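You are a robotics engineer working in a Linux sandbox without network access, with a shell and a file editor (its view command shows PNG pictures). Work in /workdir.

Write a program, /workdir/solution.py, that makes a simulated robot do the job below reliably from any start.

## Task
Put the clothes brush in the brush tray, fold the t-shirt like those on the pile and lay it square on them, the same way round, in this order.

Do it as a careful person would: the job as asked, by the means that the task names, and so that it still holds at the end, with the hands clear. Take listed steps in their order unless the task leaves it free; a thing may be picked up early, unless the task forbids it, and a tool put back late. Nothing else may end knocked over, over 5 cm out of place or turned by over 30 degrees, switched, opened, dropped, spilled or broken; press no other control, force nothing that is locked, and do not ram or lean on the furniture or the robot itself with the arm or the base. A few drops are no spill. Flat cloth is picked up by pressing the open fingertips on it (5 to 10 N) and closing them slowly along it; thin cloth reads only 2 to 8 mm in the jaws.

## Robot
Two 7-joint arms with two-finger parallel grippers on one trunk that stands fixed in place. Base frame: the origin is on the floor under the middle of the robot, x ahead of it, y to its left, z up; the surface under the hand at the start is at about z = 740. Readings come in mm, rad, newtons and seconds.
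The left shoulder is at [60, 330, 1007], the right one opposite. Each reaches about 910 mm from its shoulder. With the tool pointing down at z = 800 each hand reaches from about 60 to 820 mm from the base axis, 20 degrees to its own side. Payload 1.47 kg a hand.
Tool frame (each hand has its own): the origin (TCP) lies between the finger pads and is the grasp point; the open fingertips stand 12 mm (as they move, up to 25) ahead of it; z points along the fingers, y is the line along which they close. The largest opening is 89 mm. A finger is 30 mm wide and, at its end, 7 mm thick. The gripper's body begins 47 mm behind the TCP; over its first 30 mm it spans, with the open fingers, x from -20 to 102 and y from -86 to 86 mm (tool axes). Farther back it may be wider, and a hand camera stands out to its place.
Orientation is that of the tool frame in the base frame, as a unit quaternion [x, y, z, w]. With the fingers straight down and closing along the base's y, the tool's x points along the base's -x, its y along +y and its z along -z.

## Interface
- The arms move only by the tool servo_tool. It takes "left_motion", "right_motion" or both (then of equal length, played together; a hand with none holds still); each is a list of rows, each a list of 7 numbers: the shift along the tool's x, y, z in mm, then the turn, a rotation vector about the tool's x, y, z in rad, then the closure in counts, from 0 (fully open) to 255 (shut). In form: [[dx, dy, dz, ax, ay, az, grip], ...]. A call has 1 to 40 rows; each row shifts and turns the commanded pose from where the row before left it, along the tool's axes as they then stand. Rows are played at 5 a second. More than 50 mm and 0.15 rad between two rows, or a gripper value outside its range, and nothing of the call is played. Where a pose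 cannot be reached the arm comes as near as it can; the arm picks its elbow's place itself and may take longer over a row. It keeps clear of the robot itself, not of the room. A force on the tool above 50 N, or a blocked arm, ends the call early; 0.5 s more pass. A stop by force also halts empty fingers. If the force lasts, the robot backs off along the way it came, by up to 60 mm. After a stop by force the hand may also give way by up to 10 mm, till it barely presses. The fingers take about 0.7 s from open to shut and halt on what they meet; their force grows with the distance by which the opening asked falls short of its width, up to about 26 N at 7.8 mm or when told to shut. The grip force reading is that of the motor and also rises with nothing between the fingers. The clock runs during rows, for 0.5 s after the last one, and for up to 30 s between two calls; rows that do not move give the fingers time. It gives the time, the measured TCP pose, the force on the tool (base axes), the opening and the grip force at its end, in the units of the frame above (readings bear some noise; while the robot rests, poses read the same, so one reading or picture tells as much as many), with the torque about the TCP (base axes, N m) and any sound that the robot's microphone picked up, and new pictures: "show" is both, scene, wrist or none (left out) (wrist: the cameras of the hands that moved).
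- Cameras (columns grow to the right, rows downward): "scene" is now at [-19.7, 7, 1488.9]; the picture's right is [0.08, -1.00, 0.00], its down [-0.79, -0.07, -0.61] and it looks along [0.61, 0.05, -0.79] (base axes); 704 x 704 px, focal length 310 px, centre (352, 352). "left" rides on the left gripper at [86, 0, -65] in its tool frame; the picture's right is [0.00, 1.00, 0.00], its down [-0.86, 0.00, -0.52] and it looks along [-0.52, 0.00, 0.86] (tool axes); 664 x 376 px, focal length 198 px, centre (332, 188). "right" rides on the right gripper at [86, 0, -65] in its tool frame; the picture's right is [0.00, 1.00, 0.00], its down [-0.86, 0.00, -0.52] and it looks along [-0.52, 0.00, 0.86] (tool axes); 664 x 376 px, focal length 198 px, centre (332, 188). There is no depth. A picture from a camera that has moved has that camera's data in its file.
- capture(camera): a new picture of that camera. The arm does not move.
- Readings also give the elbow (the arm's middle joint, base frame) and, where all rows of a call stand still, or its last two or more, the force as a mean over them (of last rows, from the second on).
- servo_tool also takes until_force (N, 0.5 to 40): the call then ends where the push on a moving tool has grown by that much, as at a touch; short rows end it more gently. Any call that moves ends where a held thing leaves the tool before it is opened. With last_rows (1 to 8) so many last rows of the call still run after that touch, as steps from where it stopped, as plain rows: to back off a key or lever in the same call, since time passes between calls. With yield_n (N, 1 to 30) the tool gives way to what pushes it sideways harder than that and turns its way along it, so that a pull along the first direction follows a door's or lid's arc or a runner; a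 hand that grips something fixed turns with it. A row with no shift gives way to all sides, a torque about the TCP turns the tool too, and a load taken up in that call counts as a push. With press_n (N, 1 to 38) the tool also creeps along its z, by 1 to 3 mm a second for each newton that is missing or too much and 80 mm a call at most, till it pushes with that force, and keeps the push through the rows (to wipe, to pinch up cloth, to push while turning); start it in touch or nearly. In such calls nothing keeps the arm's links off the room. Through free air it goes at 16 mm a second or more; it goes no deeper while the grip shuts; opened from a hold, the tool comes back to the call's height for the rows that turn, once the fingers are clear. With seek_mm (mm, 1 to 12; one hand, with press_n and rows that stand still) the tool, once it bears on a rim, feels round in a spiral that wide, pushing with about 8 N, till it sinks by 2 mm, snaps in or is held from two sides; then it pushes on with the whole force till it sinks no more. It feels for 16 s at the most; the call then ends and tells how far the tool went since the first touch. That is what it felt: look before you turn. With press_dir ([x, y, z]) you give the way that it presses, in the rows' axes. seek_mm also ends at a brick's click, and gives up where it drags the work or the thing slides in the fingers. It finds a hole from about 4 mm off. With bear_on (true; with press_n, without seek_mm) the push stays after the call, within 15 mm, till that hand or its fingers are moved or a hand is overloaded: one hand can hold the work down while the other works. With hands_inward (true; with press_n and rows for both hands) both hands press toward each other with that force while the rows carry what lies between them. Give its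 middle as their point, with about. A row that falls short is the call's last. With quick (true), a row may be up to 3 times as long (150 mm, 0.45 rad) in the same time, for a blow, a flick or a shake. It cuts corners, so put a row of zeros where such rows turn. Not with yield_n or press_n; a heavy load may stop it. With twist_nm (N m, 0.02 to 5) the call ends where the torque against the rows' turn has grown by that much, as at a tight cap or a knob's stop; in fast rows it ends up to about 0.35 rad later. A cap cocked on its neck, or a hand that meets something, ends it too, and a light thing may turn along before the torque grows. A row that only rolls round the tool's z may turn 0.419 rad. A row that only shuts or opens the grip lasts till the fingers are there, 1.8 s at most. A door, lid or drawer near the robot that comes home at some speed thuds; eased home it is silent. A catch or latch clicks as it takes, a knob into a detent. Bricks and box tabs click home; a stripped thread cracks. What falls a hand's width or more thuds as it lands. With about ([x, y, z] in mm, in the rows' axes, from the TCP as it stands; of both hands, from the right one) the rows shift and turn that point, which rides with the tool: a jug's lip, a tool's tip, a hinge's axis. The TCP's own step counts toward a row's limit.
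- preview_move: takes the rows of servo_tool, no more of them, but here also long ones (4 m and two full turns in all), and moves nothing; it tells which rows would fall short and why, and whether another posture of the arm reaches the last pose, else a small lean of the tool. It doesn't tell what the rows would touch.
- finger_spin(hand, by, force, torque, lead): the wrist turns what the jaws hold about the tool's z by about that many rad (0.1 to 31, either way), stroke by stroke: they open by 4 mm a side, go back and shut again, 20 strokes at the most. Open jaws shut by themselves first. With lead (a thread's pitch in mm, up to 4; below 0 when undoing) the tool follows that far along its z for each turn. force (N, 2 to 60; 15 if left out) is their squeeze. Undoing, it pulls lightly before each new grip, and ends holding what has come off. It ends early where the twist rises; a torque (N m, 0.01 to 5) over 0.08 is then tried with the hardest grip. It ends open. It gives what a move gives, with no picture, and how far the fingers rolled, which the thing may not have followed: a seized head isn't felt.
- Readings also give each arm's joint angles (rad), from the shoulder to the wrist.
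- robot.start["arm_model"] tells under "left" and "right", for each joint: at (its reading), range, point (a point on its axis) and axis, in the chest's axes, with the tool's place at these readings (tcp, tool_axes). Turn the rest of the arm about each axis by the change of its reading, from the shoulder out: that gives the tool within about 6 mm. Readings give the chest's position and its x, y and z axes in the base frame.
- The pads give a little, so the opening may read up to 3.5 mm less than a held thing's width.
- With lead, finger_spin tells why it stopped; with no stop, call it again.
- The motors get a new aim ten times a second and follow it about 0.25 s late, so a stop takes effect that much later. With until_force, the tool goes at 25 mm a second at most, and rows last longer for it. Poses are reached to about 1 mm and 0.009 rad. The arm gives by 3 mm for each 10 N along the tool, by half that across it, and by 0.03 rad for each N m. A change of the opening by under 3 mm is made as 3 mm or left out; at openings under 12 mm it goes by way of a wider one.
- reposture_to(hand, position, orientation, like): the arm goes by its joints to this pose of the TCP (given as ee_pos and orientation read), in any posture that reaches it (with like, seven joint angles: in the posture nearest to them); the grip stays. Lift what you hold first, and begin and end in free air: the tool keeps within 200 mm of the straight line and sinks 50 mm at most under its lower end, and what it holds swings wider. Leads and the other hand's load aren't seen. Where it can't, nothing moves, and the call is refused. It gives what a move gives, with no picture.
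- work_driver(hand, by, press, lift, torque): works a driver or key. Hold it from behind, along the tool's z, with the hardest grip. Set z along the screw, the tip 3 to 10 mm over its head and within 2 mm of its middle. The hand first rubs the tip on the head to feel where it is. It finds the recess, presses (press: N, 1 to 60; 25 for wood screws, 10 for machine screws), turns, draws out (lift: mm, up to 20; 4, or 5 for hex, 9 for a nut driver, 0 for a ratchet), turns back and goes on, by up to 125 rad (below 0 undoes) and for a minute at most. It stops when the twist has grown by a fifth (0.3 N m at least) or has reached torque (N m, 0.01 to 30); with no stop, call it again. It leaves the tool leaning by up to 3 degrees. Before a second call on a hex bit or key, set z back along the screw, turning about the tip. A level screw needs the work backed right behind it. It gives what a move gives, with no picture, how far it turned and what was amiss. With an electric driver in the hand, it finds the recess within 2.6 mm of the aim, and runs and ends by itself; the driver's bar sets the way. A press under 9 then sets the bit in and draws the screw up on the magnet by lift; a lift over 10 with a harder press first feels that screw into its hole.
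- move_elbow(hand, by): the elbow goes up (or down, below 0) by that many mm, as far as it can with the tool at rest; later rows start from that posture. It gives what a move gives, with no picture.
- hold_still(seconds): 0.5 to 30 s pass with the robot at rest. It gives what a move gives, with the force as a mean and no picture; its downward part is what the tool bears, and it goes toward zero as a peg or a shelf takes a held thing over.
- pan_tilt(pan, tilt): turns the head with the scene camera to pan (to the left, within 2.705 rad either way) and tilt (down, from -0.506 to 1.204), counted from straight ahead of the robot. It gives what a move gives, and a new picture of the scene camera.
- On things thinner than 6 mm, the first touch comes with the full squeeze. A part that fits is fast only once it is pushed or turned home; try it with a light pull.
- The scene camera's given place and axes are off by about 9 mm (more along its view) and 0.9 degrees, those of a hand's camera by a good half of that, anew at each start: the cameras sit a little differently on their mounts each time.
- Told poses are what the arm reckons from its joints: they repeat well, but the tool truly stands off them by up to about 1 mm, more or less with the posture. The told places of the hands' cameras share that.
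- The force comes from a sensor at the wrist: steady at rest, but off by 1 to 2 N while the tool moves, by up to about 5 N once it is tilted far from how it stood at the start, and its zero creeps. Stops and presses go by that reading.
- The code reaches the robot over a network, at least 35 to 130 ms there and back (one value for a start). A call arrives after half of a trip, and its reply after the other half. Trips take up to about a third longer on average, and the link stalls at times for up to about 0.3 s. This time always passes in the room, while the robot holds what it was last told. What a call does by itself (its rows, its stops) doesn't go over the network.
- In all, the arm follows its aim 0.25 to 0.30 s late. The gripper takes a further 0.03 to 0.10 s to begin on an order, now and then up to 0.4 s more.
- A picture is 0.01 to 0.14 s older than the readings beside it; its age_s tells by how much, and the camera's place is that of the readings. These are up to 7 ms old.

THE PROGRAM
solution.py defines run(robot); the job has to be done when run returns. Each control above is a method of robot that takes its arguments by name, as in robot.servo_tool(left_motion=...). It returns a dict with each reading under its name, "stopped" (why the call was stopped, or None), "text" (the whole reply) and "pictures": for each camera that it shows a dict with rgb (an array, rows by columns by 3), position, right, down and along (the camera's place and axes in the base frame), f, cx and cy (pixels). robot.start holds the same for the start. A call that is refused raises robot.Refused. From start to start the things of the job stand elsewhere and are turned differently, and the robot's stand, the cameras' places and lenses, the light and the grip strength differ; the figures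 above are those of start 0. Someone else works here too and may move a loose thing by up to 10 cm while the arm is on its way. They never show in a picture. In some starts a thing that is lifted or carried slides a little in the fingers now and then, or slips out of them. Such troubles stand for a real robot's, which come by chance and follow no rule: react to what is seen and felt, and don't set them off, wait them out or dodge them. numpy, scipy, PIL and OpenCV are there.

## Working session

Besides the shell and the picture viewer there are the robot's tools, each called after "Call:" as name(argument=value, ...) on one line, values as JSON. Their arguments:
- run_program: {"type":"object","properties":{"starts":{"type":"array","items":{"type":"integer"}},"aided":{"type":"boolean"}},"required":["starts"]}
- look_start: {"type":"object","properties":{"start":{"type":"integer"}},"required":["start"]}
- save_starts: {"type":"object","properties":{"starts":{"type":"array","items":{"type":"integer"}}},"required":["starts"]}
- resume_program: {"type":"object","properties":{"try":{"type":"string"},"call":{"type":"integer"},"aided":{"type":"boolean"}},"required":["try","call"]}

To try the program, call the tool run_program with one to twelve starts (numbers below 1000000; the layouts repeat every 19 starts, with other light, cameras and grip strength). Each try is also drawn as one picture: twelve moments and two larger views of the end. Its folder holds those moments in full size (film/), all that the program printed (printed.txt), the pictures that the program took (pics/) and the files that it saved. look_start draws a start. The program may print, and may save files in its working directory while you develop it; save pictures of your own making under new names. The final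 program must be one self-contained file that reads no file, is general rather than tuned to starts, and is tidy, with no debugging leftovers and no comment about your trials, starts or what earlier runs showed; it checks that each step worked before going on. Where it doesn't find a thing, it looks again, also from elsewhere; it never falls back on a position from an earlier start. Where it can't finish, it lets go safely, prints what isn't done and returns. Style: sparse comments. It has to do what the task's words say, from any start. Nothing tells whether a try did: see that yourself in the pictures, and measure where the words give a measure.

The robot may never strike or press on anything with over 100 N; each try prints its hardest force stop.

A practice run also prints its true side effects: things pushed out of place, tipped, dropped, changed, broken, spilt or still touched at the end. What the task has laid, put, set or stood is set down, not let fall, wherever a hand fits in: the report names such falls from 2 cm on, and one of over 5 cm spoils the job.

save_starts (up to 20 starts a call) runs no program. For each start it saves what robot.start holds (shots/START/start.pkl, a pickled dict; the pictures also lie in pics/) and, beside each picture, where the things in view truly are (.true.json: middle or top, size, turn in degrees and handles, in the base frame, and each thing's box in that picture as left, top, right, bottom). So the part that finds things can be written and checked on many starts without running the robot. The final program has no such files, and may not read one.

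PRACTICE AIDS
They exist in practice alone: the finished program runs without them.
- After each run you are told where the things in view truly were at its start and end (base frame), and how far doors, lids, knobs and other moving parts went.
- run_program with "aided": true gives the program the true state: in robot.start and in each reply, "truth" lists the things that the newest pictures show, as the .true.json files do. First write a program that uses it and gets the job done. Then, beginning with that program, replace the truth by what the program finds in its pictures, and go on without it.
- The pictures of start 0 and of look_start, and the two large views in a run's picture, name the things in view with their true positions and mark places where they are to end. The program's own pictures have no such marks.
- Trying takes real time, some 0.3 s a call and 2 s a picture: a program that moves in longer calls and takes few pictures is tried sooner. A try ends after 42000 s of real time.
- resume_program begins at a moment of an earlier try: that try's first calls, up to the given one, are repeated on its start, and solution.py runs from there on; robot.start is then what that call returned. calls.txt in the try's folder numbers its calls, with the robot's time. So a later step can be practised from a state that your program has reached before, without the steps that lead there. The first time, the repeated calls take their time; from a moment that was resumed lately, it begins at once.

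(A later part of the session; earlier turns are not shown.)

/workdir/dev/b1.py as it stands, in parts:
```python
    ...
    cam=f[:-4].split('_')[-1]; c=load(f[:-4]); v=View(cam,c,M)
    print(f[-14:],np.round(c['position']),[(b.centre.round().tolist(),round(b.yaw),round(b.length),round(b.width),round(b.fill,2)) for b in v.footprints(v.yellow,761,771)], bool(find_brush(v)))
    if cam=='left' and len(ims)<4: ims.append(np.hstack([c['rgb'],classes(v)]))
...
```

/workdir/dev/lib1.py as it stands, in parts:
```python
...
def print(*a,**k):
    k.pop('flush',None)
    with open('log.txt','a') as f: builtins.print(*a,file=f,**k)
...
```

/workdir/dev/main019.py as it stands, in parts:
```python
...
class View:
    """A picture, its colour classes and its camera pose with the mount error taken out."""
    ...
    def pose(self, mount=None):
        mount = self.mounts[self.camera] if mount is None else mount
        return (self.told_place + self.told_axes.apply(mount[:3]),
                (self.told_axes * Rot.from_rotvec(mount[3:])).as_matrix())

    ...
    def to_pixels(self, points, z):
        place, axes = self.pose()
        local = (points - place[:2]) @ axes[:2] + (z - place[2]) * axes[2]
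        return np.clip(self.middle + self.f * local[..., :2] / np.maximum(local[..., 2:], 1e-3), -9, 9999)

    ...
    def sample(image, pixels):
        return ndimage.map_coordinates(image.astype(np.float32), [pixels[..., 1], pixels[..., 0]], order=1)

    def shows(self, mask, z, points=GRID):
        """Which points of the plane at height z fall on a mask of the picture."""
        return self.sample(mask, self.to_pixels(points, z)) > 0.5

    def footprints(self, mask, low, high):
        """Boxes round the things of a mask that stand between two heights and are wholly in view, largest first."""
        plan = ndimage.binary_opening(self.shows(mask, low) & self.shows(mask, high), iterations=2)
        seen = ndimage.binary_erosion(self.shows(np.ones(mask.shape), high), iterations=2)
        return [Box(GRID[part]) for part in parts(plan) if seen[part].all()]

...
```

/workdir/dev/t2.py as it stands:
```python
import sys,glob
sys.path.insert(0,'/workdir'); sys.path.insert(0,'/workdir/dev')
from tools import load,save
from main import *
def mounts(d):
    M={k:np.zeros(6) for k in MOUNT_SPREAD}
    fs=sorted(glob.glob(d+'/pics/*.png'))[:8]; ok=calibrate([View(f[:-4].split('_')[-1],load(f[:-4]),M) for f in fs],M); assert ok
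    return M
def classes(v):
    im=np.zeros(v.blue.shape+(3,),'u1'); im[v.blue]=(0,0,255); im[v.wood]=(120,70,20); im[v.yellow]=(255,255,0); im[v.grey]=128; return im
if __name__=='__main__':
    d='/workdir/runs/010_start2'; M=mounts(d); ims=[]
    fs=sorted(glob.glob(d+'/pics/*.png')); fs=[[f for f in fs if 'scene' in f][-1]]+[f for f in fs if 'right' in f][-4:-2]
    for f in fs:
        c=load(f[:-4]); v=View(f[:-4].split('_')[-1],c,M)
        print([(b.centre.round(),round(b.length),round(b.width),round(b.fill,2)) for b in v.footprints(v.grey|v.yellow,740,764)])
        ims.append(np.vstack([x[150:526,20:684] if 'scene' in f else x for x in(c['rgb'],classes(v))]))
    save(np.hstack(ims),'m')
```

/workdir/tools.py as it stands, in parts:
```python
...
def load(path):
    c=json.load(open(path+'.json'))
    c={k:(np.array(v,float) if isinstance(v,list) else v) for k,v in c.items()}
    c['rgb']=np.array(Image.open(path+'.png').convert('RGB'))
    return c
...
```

View /workdir/view/m.png

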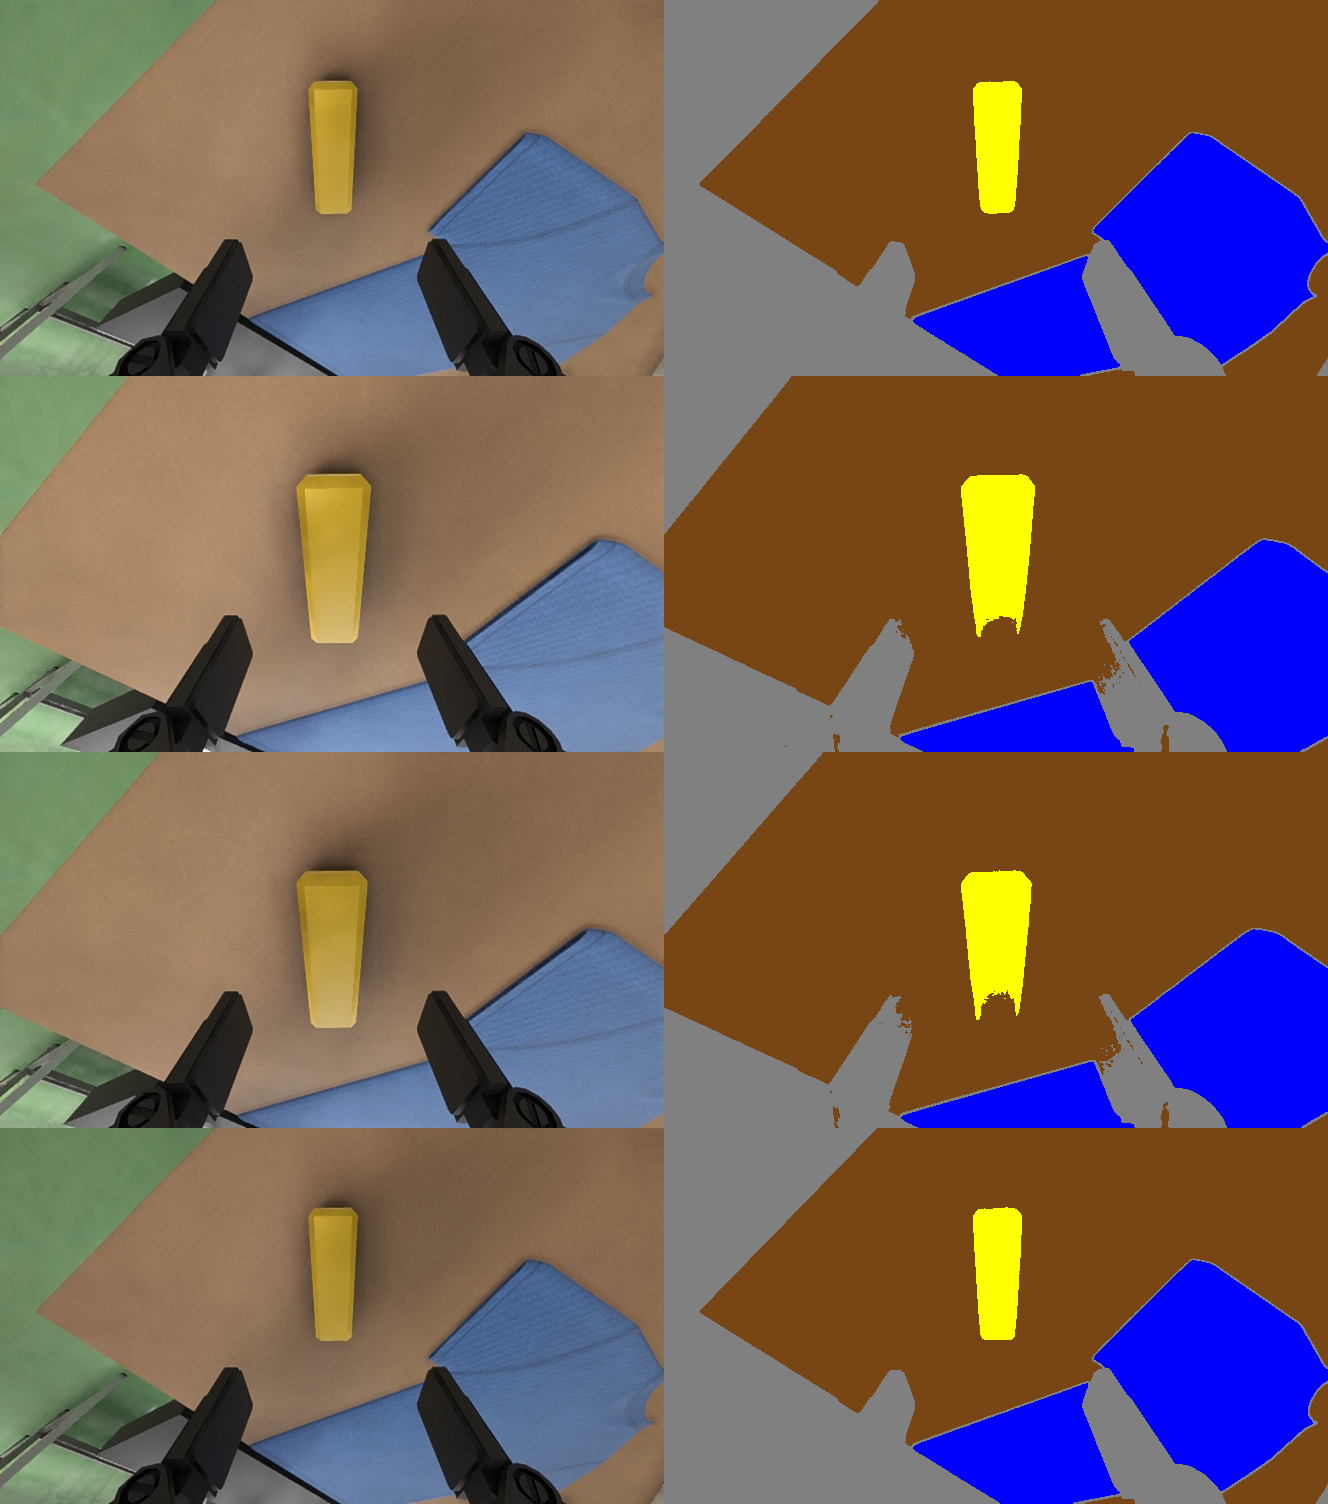

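```bash
cd /workdir/dev; cat > b2.py <<'E'
from t2 import *
from multiprocessing import Pool
def one(d):
    try: M=mounts(d)
    except Exception as e: return d,[]
    out=[]
    for f in sorted(glob.glob(d+'/pics/*.png'))[8:(60 if '201' in d else 26)]:
        cam=f[:-4].split('_')[-1]; c=load(f[:-4])
        if cam=='scene' or not 880<c['position'][2]<1000: continue
        v=View(cam,c,M); bs=[b for b in v.footprints(v.yellow,761,771) if b.length>80 and b.width<60]
        if not bs: continue
        b=bs[0]; r,g,bl=np.moveaxis(cv2.GaussianBlur(c['rgb'].astype('f4'),(0,0),0.7),2,0)
        y=(2*g-r-bl)/(r+g+bl+30); w=ndimage.binary_erosion(v.wood,iterations=4)&v.shows(np.ones(1)[None].repeat(376,0).repeat(664,1),740,np.zeros((1,1,2)))[0,0]|ndimage.binary_erosion(v.wood,iterations=4)
        w&=(r>70)
        a=b.along*np.sign((v.pose()[0][:2]-b.centre)@b.along); end=b.centre+a*b.length/2
        pts=end-np.arange(8,130)[:,None]*a; yy=v.sample(y,v.to_pixels(pts,771))
        out.append((f[-14:],round(b.length),*np.round(np.percentile(y[w],[1,50,99,99.9]),3),round(float(yy.min()),3),round(float(np.median(yy)),3)))
    return d,out
if __name__=='__main__':
    for d,out in Pool(8).map(one,sorted(glob.glob('/workdir/runs/01[2-9]_start*'))):
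        if out:
            o=min(out,key=lambda o:o[6]-o[3]); print(d[14:],'len',min(x[1] for x in out),max(x[1] for x in out),'wood med %.3f'%o[3],'+99 %.3f +99.9 %.3f'%(max(x[4]-x[3] for x in out),max(x[5]-x[3] for x in out)),'brush min %+.3f med %+.3f'%(o[6]-o[3],o[7]-o[3]),o[0])
E
nproc; time python b2.py
```

```text
2
012_start0 len 138 140 wood med 0.008 +99 0.024 +99.9 0.046 brush min +0.153 med +0.174 /042_right.png
012_start1 len 138 142 wood med 0.001 +99 0.026 +99.9 0.052 brush min +0.109 med +0.123 /039_right.png
012_start10 len 138 140 wood med 0.016 +99 0.026 +99.9 0.034 brush min +0.113 med +0.126 /039_right.png
012_start14 len 137 141 wood med 0.012 +99 0.029 +99.9 0.039 brush min +0.136 med +0.148 s/019_left.png
012_start16 len 140 142 wood med 0.019 +99 0.025 +99.9 0.031 brush min +0.131 med +0.140 /039_right.png
012_start2 len 138 141 wood med 0.004 +99 0.030 +99.9 0.060 brush min +0.118 med +0.141 /061_right.png
012_start3 len 138 138 wood med -0.005 +99 0.022 +99.9 0.027 brush min +0.138 med +0.155 /043_right.png
012_start4 len 140 142 wood med 0.006 +99 0.025 +99.9 0.031 brush min +0.086 med +0.102 /039_right.png
012_start5 len 138 141 wood med 0.003 +99 0.026 +99.9 0.032 brush min +0.138 med +0.183 /042_right.png
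012_start6 len 140 141 wood med 0.027 +99 0.026 +99.9 0.029 brush min +0.135 med +0.146 /039_right.png
012_start7 len 137 139 wood med 0.012 +99 0.023 +99.9 0.030 brush min +0.120 med +0.161 s/021_left.png
012_start8 len 139 140 wood med 0.007 +99 0.043 +99.9 0.054 brush min +0.131 med +0.144 s/019_left.png
013_start0 len 138 140 wood med 0.007 +99 0.027 +99.9 0.047 brush min +0.154 med +0.174 /042_right.png
013_start1 len 138 142 wood med 0.001 +99 0.027 +99.9 0.067 brush min +0.108 med +0.122 /039_right.png
013_start11 len 136 141 wood med -0.001 +99 0.027 +99.9 0.031 brush min +0.096 med +0.144 s/021_left.png
013_start13 len 138 139 wood med -0.001 +99 0.039 +99.9 0.083 brush min +0.126 med +0.140 /039_right.png
013_start14 len 136 141 wood med 0.012 +99 0.029 +99.9 0.042 brush min +0.141 med +0.152 s/019_left.png
013_start16 len 140 142 wood med 0.019 +99 0.025 +99.9 0.029 brush min +0.130 med +0.138 /039_right.png
013_start2 len 138 140 wood med 0.004 +99 0.030 +99.9 0.045 brush min +0.126 med +0.143 /039_right.png
013_start3 len 138 140 wood med -0.005 +99 0.021 +99.9 0.027 brush min +0.139 med +0.156 /043_right.png
013_start4 len 139 142 wood med 0.006 +99 0.027 +99.9 0.031 brush min +0.082 med +0.098 /039_right.png
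013_start6 len 140 140 wood med 0.027 +99 0.026 +99.9 0.030 brush min +0.135 med +0.146 /039_right.png
013_start7 len 137 140 wood med 0.012 +99 0.020 +99.9 0.029 brush min +0.118 med +0.161 s/021_left.png
013_start9 len 138 140 wood med 0.013 +99 0.020 +99.9 0.026 brush min +0.128 med +0.140 /039_right.png
014_start0 len 138 140 wood med 0.008 +99 0.025 +99.9 0.052 brush min +0.150 med +0.163 /066_right.png
014_start1 len 139 142 wood med 0.001 +99 0.026 +99.9 0.081 brush min +0.109 med +0.122 /039_right.png
014_start13 len 138 140 wood med -0.001 +99 0.039 +99.9 0.085 brush min +0.125 med +0.142 /040_right.png
014_start14 len 138 141 wood med 0.012 +99 0.028 +99.9 0.035 brush min +0.142 med +0.151 s/019_left.png
014_start16 len 138 141 wood med 0.019 +99 0.025 +99.9 0.029 brush min +0.127 med +0.135 /040_right.png
014_start17 len 138 141 wood med 0.024 +99 0.024 +99.9 0.029 brush min +0.126 med +0.140 /039_right.png
014_start2 len 138 140 wood med 0.004 +99 0.030 +99.9 0.045 brush min +0.122 med +0.140 /039_right.png
014_start3 len 138 140 wood med -0.007 +99 0.021 +99.9 0.028 brush min +0.134 med +0.157 /062_right.png
014_start4 len 138 142 wood med 0.006 +99 0.027 +99.9 0.031 brush min +0.081 med +0.100 /039_right.png
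014_start6 len 138 140 wood med 0.027 +99 0.026 +99.9 0.030 brush min +0.134 med +0.146 /039_right.png
014_start7 len 138 140 wood med 0.011 +99 0.023 +99.9 0.029 brush min +0.119 med +0.158 s/021_left.png
014_start9 len 139 140 wood med 0.013 +99 0.020 +99.9 0.028 brush min +0.128 med +0.140 /039_right.png
016_start100 len 138 141 wood med 0.009 +99 0.022 +99.9 0.027 brush min +0.165 med +0.176 s/021_left.png
016_start101 len 138 140 wood med 0.018 +99 0.027 +99.9 0.036 brush min +0.126 med +0.145 /039_right.png
016_start102 len 138 140 wood med 0.018 +99 0.025 +99.9 0.032 brush min +0.108 med +0.155 s/021_left.png
016_start103 len 136 141 wood med -0.015 +99 0.043 +99.9 0.100 brush min +0.131 med +0.143 /058_right.png
016_start104 len 138 140 wood med 0.001 +99 0.022 +99.9 0.026 brush min +0.134 med +0.147 /039_right.png
016_start105 len 138 140 wood med -0.004 +99 0.020 +99.9 0.050 brush min +0.133 med +0.163 /043_right.png
016_start106 len 138 140 wood med 0.018 +99 0.025 +99.9 0.029 brush min +0.094 med +0.138 s/021_left.png
016_start107 len 136 140 wood med 0.009 +99 0.033 +99.9 0.045 brush min +0.120 med +0.142 s/021_left.png
016_start108 len 138 141 wood med 0.008 +99 0.051 +99.9 0.068 brush min +0.109 med +0.125 /062_right.png
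016_start109 len 138 140 wood med 0.018 +99 0.031 +99.9 0.044 brush min +0.129 med +0.139 /058_right.png
016_start110 len 138 140 wood med -0.003 +99 0.040 +99.9 0.078 brush min +0.125 med +0.143 /039_right.png
016_start111 len 139 142 wood med 0.014 +99 0.027 +99.9 0.031 brush min +0.133 med +0.143 /039_right.png
018_start112 len 138 142 wood med 0.028 +99 0.025 +99.9 0.029 brush min +0.149 med +0.166 /042_right.png
018_start113 len 138 140 wood med 0.003 +99 0.039 +99.9 0.050 brush min +0.131 med +0.164 s/021_left.png
018_start114 len 138 142 wood med -0.012 +99 0.023 +99.9 0.051 brush min +0.141 med +0.163 /042_right.png
018_start115 len 139 142 wood med -0.003 +99 0.029 +99.9 0.034 brush min +0.124 med +0.153 /042_right.png
018_start116 len 136 140 wood med -0.004 +99 0.028 +99.9 0.049 brush min +0.135 med +0.152 s/021_left.png
018_start117 len 140 142 wood med 0.015 +99 0.022 +99.9 0.030 brush min +0.158 med +0.203 /042_right.png
018_start118 len 138 142 wood med -0.001 +99 0.019 +99.9 0.026 brush min +0.134 med +0.145 /042_right.png
018_start119 len 138 141 wood med 0.027 +99 0.027 +99.9 0.032 brush min +0.138 med +0.147 /040_right.png
018_start120 len 138 142 wood med 0.002 +99 0.025 +99.9 0.032 brush min +0.131 med +0.139 /039_right.png
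018_start121 len 138 141 wood med 0.023 +99 0.022 +99.9 0.026 brush min +0.104 med +0.147 s/021_left.png
018_start124 len 138 142 wood med 0.012 +99 0.025 +99.9 0.052 brush min +0.123 med +0.133 /039_right.png
018_start128 len 138 140 wood med -0.001 +99 0.023 +99.9 0.043 brush min +0.146 med +0.155 /039_right.png
019_start200 len 138 140 wood med 0.020 +99 0.026 +99.9 0.035 brush min +0.135 med +0.149 /040_right.png
019_start201 len 106 139 wood med -0.006 +99 0.009 +99.9 0.089 brush min +0.075 med +0.124 s/083_left.png
019_start202 len 138 140 wood med 0.019 +99 0.031 +99.9 0.057 brush min +0.125 med +0.138 /039_right.png
019_start203 len 138 141 wood med 0.018 +99 0.031 +99.9 0.053 brush min +0.129 med +0.142 /040_right.png
019_start204 len 139 142 wood med 0.010 +99 0.033 +99.9 0.048 brush min +0.142 med +0.151 s/019_left.png
019_start205 len 138 142 wood med 0.014 +99 0.031 +99.9 0.052 brush min +0.131 med +0.143 /057_right.png
019_start206 len 138 140 wood med 0.003 +99 0.028 +99.9 0.033 brush min +0.135 med +0.150 /040_right.png
019_start207 len 138 140 wood med -0.005 +99 0.026 +99.9 0.030 brush min +0.129 med +0.140 /059_right.png
019_start208 len 138 139 wood med -0.002 +99 0.043 +99.9 0.071 brush min +0.137 med +0.150 /039_right.png
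019_start209 len 138 140 wood med 0.011 +99 0.021 +99.9 0.049 brush min +0.155 med +0.173 /042_right.png
019_start210 len 139 142 wood med 0.006 +99 0.024 +99.9 0.029 brush min +0.140 med +0.152 /057_right.png
019_start211 len 136 138 wood med -0.000 +99 0.030 +99.9 0.056 brush min +0.128 med +0.147 s/021_left.png
real	2m32.723s
user	4m53.209s
sys	0m6.840s
```

```bash
cd /workdir; md5sum solution.py dev/main.py; wc -l dev/main.py; sed -n 1,330p dev/main.py
```

```text
94782a59e23831c43393bc083a4bdcf6  solution.py
94782a59e23831c43393bc083a4bdcf6  dev/main.py
881 dev/main.py
"""Puts the clothes brush in its tray, folds the t-shirt like those on the pile and lays it on them."""
from collections import namedtuple
from contextlib import suppress

import cv2
import numpy as np
from scipy import ndimage
from scipy.optimize import least_squares
from scipy.spatial import cKDTree
from scipy.spatial.transform import Rotation as Rot
from scipy.stats import theilslopes

TABLE = 740.0
CLOTH = TABLE + 2.0
RIM = TABLE + 24.0
BRUSH_GRIP = TABLE + 35.0
FOLD_DEPTH, FOLD_INSET = 47.0, 53.0
HANDOVER = np.array([600.0, 0.0])
OPEN, SHUT = 89.0, 0.0
SIDE = {'left': 1, 'right': -1}
CAMERA_PLACE = np.array([86.0, 0.0, -65.0])
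MOUNT_SPREAD = {'left': (3.0, 0.005), 'right': (3.0, 0.005), 'scene': (6.0, 0.01)}  # mm, rad
WOOD_TONE = -0.21
CELL = 2.0
GRID = np.stack(np.meshgrid(np.arange(60, 1000, CELL), np.arange(-950, 1000, CELL), indexing='ij'), -1)

# Hand camera stations: place, height, heading, lean.
LOOKOUTS = [{'left': ((620, 300), 1150, 0, 15), 'right': ((620, -250), 1150, 0, 15)},
            {'left': ((480, 430), 1150, 80, 10), 'right': ((420, -400), 1150, -80, 10)},
            {'left': ((520, 600), 1150, 20, 15), 'right': ((680, -450), 1150, -30, 22)},
            {'left': ((450, 150), 1180, 40, 15), 'right': ((420, -560), 1180, -80, 15)}]

# Where to take a cloth edge: the inner finger stands depth inside the edge, the other one outside it.
Spot = namedtuple('Spot', 'edge outward axes depth opening')


class Stuck(Exception):
    """The job cannot go on."""


class Slipped(Exception):
    """A hand lost the cloth; it has been laid back."""


# ---------------------------------------------------------------- geometry

def unit(degrees):
    return np.array([np.cos(np.radians(degrees)), np.sin(np.radians(degrees))])


def bearing(vector):
    return np.degrees(np.arctan2(vector[1], vector[0]))


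def wrap(angle, middle=0, span=360):
    return (angle - middle + span / 2) % span - span / 2 + middle


def spin(axis, degrees):
    return Rot.from_euler(axis, degrees, degrees=True).as_matrix()


def pointing(heading=0, lean=0, toward=0):
    """Fingers down, camera toward the heading, fingertips leaning toward a bearing."""
    return spin('z', toward) @ spin('y', -lean) @ spin('z', heading - toward) @ np.diag([1.0, -1, -1])


def across_edge(outward, pitch=0, roll=0):
    """Jaws closing along a bearing; the fingertips lean along it by pitch and to its left by roll."""
    return spin('z', outward) @ spin('y', -pitch) @ spin('x', roll) @ pointing(-90)


def from_shoulder(hand, point):
    offset = np.asarray(point[:2], float) - [60, 330 * SIDE[hand]]
    return np.linalg.norm(offset), bearing(offset)


def reach_lean(hand, point):
    """The lean, and its bearing, with which a hand gets down to a far point."""
    distance, toward = from_shoulder(hand, point)
    return np.clip((distance - 700) / 4, 0, 30), toward


def tcp_for(tip, axes, width=4):
    """The TCP that puts the lowest fingertip corner at the height of tip."""
    ahead = np.sqrt(55 ** 2 - (width / 2 - 9) ** 2) - 30
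    return np.asarray(tip, float) - ahead * axes[:, 2] + [0, 0, 15 * abs(axes[2, 0])]


class Box:
    """The rectangle round a set of grid points; yaw is along its length."""

    def __init__(self, points, yaw=None):
        if yaw is None:
            _, size, yaw = cv2.minAreaRect(points.astype(np.float32))
            yaw = wrap(yaw + 90 * (size[1] > size[0]), 0, 180)
        self.points, self.yaw = points, yaw
        self.along, self.left = unit(yaw), unit(yaw + 90)
        u, v = points @ self.along, points @ self.left
        self.centre = (self.along * (u.max() + u.min()) + self.left * (v.max() + v.min())) / 2
        self.length, self.width = np.ptp(u) + CELL, np.ptp(v) + CELL
        self.fill = len(points) * CELL ** 2 / (self.length * self.width)

    def local(self, points):
        return (points - self.centre) @ self.along, (points - self.centre) @ self.left

    def at(self, u, v=0):
        return self.centre + u * self.along + v * self.left

    def covers(self, points, margin=0):
        u, v = self.local(points)
        return (abs(u) < self.length / 2 + margin) & (abs(v) < self.width / 2 + margin)

    def sides(self, stations):
        """Right and left edge at stations along the length."""
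        u, v = self.local(self.points)
        cuts = [v[abs(u - station) < 4] for station in stations]
        return np.array([(cut.min(), cut.max()) if len(cut) else (0, 0) for cut in cuts]).T

    def ends(self, offset):
        u, v = self.local(self.points)
        cut = u[abs(v - offset) < 10]
        return (cut.min(), cut.max()) if len(cut) else (0, 0)

    def agrees(self, other, shift=8, turn=5):
        return np.linalg.norm(self.centre - other.centre) < shift and abs(wrap(self.yaw - other.yaw, 0, 180)) < turn


def garment_box(points, yaw):
    """A box laid on the middle line of a folded garment that lies roughly along yaw."""
    box = Box(points, wrap(Box(points).yaw, yaw, 90))
    stations = np.linspace(20 - box.length / 2, box.length / 2 - 60, 15)
    box = Box(points, box.yaw + np.degrees(theilslopes(box.sides(stations).mean(0), stations)[0]))
    box.centre = box.at(0, np.median(box.sides(stations).mean(0)))
    return box


class OpenSide:
    """Side seam, hem corner and sleeve opening on one side of a shirt that lies with its hem toward the robot."""

    def __init__(self, points, side):
        box = Box(points, 0)
        stations = np.arange(100, 340, 12) - box.length / 2
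        slope, offset = theilslopes(box.sides(stations)[int(side > 0)], stations, method='joint')[:2]
        self.yaw = np.degrees(np.arctan(slope))
        self.along, self.out = unit(self.yaw), side * unit(self.yaw + 90)
        origin = box.at(0, offset)
        u, v = (points - origin) @ self.along, (points - origin) @ self.out
        hem = np.median([u[abs(v + inset) < 6].min(initial=np.inf) for inset in range(40, 240, 20)])
        self.corner, self.length = origin + hem * self.along, u.max() - hem
        self.has_sleeve = np.isfinite(hem) and np.sum(v > 30) * CELL ** 2 > 5000
        if self.has_sleeve:
            sleeve = np.flatnonzero(v > 25)
            tip, lower = points[np.argmax(v + 0.3 * u)], points[sleeve[np.argmin((u - 0.3 * v)[sleeve])]]
            opening = (lower - tip) / np.linalg.norm(lower - tip)
            self.cuff_out = unit(bearing(opening) - 90 * side)
            self.cuffs = [tip + k * opening for k in (62, 70, 80)]


# ---------------------------------------------------------------- vision

class View:
    """A picture, its colour classes and its camera pose with the mount error taken out."""

    def __init__(self, camera, picture, mounts):
        self.camera, self.mounts = camera, mounts
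        self.f, self.middle = picture['f'], np.array([picture['cx'], picture['cy']]) - 0.5
        self.told_place = np.array(picture['position'], float)
        self.told_axes = Rot.from_matrix(np.array([picture[k] for k in ('right', 'down', 'along')], float).T)
        r, g, b = np.moveaxis(cv2.GaussianBlur(np.asarray(picture['rgb'], np.float32), (0, 0), 0.7), 2, 0)
        self.blueness = (b - r) / (b + r + 20)
        # The table's tone gives the colour cast away.
        tones = self.sample(self.blueness, self.to_pixels(GRID[80::8, 100:-100:8], TABLE))
        self.blueness += WOOD_TONE - np.median(np.append(tones[(tones < -0.1) & (tones > -0.42)], [WOOD_TONE] * 20))
        self.blue = self.blueness > 0.15
        yellow = ((2 * g - r - b) / (r + g + b + 30) > 0.09) & (r > 0.92 * g) & (self.blueness < -0.2)
        glare = np.minimum(r, g) > 232
        self.yellow = ndimage.binary_propagation(yellow, mask=yellow | glare)
        self.wood = (self.blueness < WOOD_TONE / 2) & (r > 0.98 * g) & ~self.yellow
        self.grey = ~(self.blue | self.yellow | self.wood)

    def pose(self, mount=None):
        mount = self.mounts[self.camera] if mount is None else mount
        return (self.told_place + self.told_axes.apply(mount[:3]),
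                (self.told_axes * Rot.from_rotvec(mount[3:])).as_matrix())

    def to_plane(self, pixels, z, mount=None):
        place, axes = self.pose(mount)
        rays = np.c_[(pixels - self.middle) / self.f, np.ones(len(pixels))] @ axes.T
        return place[:2] + rays[:, :2] * ((z - place[2]) / np.minimum(rays[:, 2:], -1e-3))

    def to_pixels(self, points, z):
        place, axes = self.pose()
        local = (points - place[:2]) @ axes[:2] + (z - place[2]) * axes[2]
        return np.clip(self.middle + self.f * local[..., :2] / np.maximum(local[..., 2:], 1e-3), -9, 9999)

    @staticmethod
    def sample(image, pixels):
        return ndimage.map_coordinates(image.astype(np.float32), [pixels[..., 1], pixels[..., 0]], order=1)

    def shows(self, mask, z, points=GRID):
        """Which points of the plane at height z fall on a mask of the picture."""
        return self.sample(mask, self.to_pixels(points, z)) > 0.5

    def footprints(self, mask, low, high):
        """Boxes round the things of a mask that stand between two heights and are wholly in view, largest first."""
        plan = ndimage.binary_opening(self.shows(mask, low) & self.shows(mask, high), iterations=2)
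        seen = ndimage.binary_erosion(self.shows(np.ones(mask.shape), high), iterations=2)
        return [Box(GRID[part]) for part in parts(plan) if seen[part].all()]

    def cloth(self):
        """Blue cloth together with what is printed on it."""
        holes, _ = ndimage.label(~self.blue)
        return self.blue | (np.bincount(holes.ravel())[holes] < 0.03 * self.blue.size) & \
            ndimage.binary_fill_holes(self.blue)

    def outline(self):
        """Sub-pixel points and outward normals where blue cloth borders on the table."""
        contours, _ = cv2.findContours(self.blue.astype(np.uint8), cv2.RETR_EXTERNAL, cv2.CHAIN_APPROX_NONE)
        points = np.concatenate([np.zeros((0, 1, 2)), *contours])[::2, 0]
        soft = cv2.GaussianBlur(self.blue.astype(np.float32), (0, 0), 2.5)
        normals = -np.stack([self.sample(np.gradient(soft, axis=a), points) for a in (1, 0)], 1)
        normals /= np.linalg.norm(normals, axis=1, keepdims=True) + 1e-9
        steps = np.arange(-3, 4.6, 0.5)
        probes = points[:, None] + steps[:, None] * normals[:, None]
        good = (self.sample(self.wood, probes[:, -1]) > 0.9) & (self.sample(self.blue, probes[:, 0]) > 0.9)
        profile = self.sample(self.blueness, probes[good])
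        inside = np.clip((profile - profile[:, -1:]) / (profile[:, :1] - profile[:, -1:]), 0, 1)
        shift = steps[0] + 0.5 * (inside.sum(1) - 0.5)
        return points[good] + shift[:, None] * normals[good], normals[good]

    def edge_on_table(self, pixels, normals, mount=None):
        """Places, normals and mm per pixel of outline points."""
        points = self.to_plane(pixels, CLOTH, mount)
        along = self.to_plane(pixels + normals[:, ::-1] * [1, -1], CLOTH, mount) - points
        across = along[:, ::-1] * [1, -1] / np.linalg.norm(along, axis=1, keepdims=True)
        scale = np.sum(across * (self.to_plane(pixels + normals, CLOTH, mount) - points), 1)
        return points, across * np.sign(scale)[:, None], np.abs(scale)


def parts(plan, least=2000):
    """The connected parts of a plan, largest first."""
    labels, _ = ndimage.label(plan)
    areas = np.bincount(labels.ravel())[1:] * CELL ** 2
    return [labels == k + 1 for k in np.argsort(-areas) if areas[k] > least]


def calibrate(views, mounts):
    """Sets the mount errors that bring the flat shirt's outline to one place in all views; tells if that worked."""
    names = list(MOUNT_SPREAD)
    spread = np.concatenate([np.repeat(MOUNT_SPREAD[name], 3) for name in names])
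    found = parts(views[-1].shows(views[-1].blue, CLOTH))
    if not found:
        return False
    shirt, rest = cKDTree(GRID[found[0]]), cKDTree(np.concatenate([GRID[:1, 0]] + [GRID[p] for p in found[1:]]))
    edges = []
    for view in views:
        pixels, normals = view.outline()
        points, _, scale = view.edge_on_table(pixels, normals)
        keep = (scale < 6) & (shirt.query(points)[0] < np.minimum(80, rest.query(points)[0]))
        edges.append((pixels[keep], normals[keep]))

    def mount(x, camera):
        return (x * spread).reshape(-1, 6)[names.index(camera)]

    def residuals(x, pairs):
        points = [v.to_plane(e[0], CLOTH, mount(x, v.camera)) for v, e in zip(views, edges)]
        gaps = [np.sum((points[i][m] - points[j][k]) * n, 1) / s for i, j, m, k, n, s in pairs]
        return np.concatenate(gaps + [np.tile(x / 2, 4)])

    x = np.zeros(len(spread))
    for gate in (60, 40, 25, 15, 10, 8, 8):
        flat = [v.edge_on_table(*e, mount(x, v.camera)) for v, e in zip(views, edges)]
        pairs = []
        for i, (pi, ni, si) in enumerate(flat):
            for j, (pj, nj, sj) in enumerate(flat[:i]):
                if len(pi) and len(pj):
                    gap, k = cKDTree(np.c_[pj, gate * nj]).query(np.c_[pi, gate * ni])
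                    m = np.flatnonzero((gap < gate) & (np.sum(ni * nj[k], 1) > 0.93))
                    pairs.append((i, j, m, k[m], (ni[m] + nj[k[m]]) / 2, np.hypot(si[m], sj[k[m]])))
        fit = least_squares(residuals, x, args=(pairs,), loss='soft_l1', f_scale=gate / 16, max_nfev=6)
        x = fit.x
    good = len(fit.fun) > 2000 and np.median(np.abs(fit.fun)) < 0.3
    if good:
        mounts.update({name: mount(x, name) for name in names})
    return good


def find_brush(view):
    boxes = view.footprints(view.yellow, TABLE + 21, TABLE + 31)
    return next((b for b in boxes if 110 < b.length < 175 and 16 < b.width < 65 and b.fill > 0.65), None)


def find_tray(view):
    boxes = view.footprints(view.grey | ndimage.binary_dilation(view.yellow, iterations=3), TABLE, RIM)
    return next((b for b in boxes if 180 < b.length < 230 and 105 < b.width < 145 and b.fill > 0.75), None)


def find_pile(view, z=TABLE + 26):
    """The folded garments; their yaw runs from the lettering of the print to its sign, toward the collar."""
    for box in view.footprints(view.cloth(), z, z):
        sign = box.points[view.shows(view.yellow, z, box.points)]
        lettering = box.points[view.shows(view.grey, z, box.points)]
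        if 300 < box.length < 450 and 220 < box.width < 350 and box.fill > 0.8 and len(sign) > 150 and len(lettering):
            box = garment_box(box.points, bearing(sign.mean(0) - lettering.mean(0)))
            box.sign = view.to_pixels(sign.mean(0), z)
            return box
    return None


def print_height(views):
    """Height of the pile's top, from two views of the sign on it."""
    heights = np.arange(TABLE, TABLE + 150)
    tracks = [np.concatenate([v.to_plane(find_pile(v).sign[None], z) for z in heights]) for v in views]
    return heights[np.argmin(np.linalg.norm(tracks[0] - tracks[1], axis=1))]


def edge_offset(view, edge, outward, z):
    """How far outside the expected place a cloth edge lies, or None if it is not near there."""
    steps = np.arange(-36, 37)
    strips = np.array([edge + k * outward[::-1] * [1, -1] + steps[:, None] * outward for k in (-10, -5, 0, 5, 10)])
    blue = view.shows(view.blue, z, strips).mean(0) > 0.5
    inside = np.argmin(blue)
    return steps[inside] - 0.5 if 14 < inside < 58 else None


def tray_below(view, tray, ahead):
    """Whether the end of the tray that a held brush leaves in view is where it was seen before."""
    def rim(margin):
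        u, v = tray.length / 2 + margin, tray.width / 2 + margin
```

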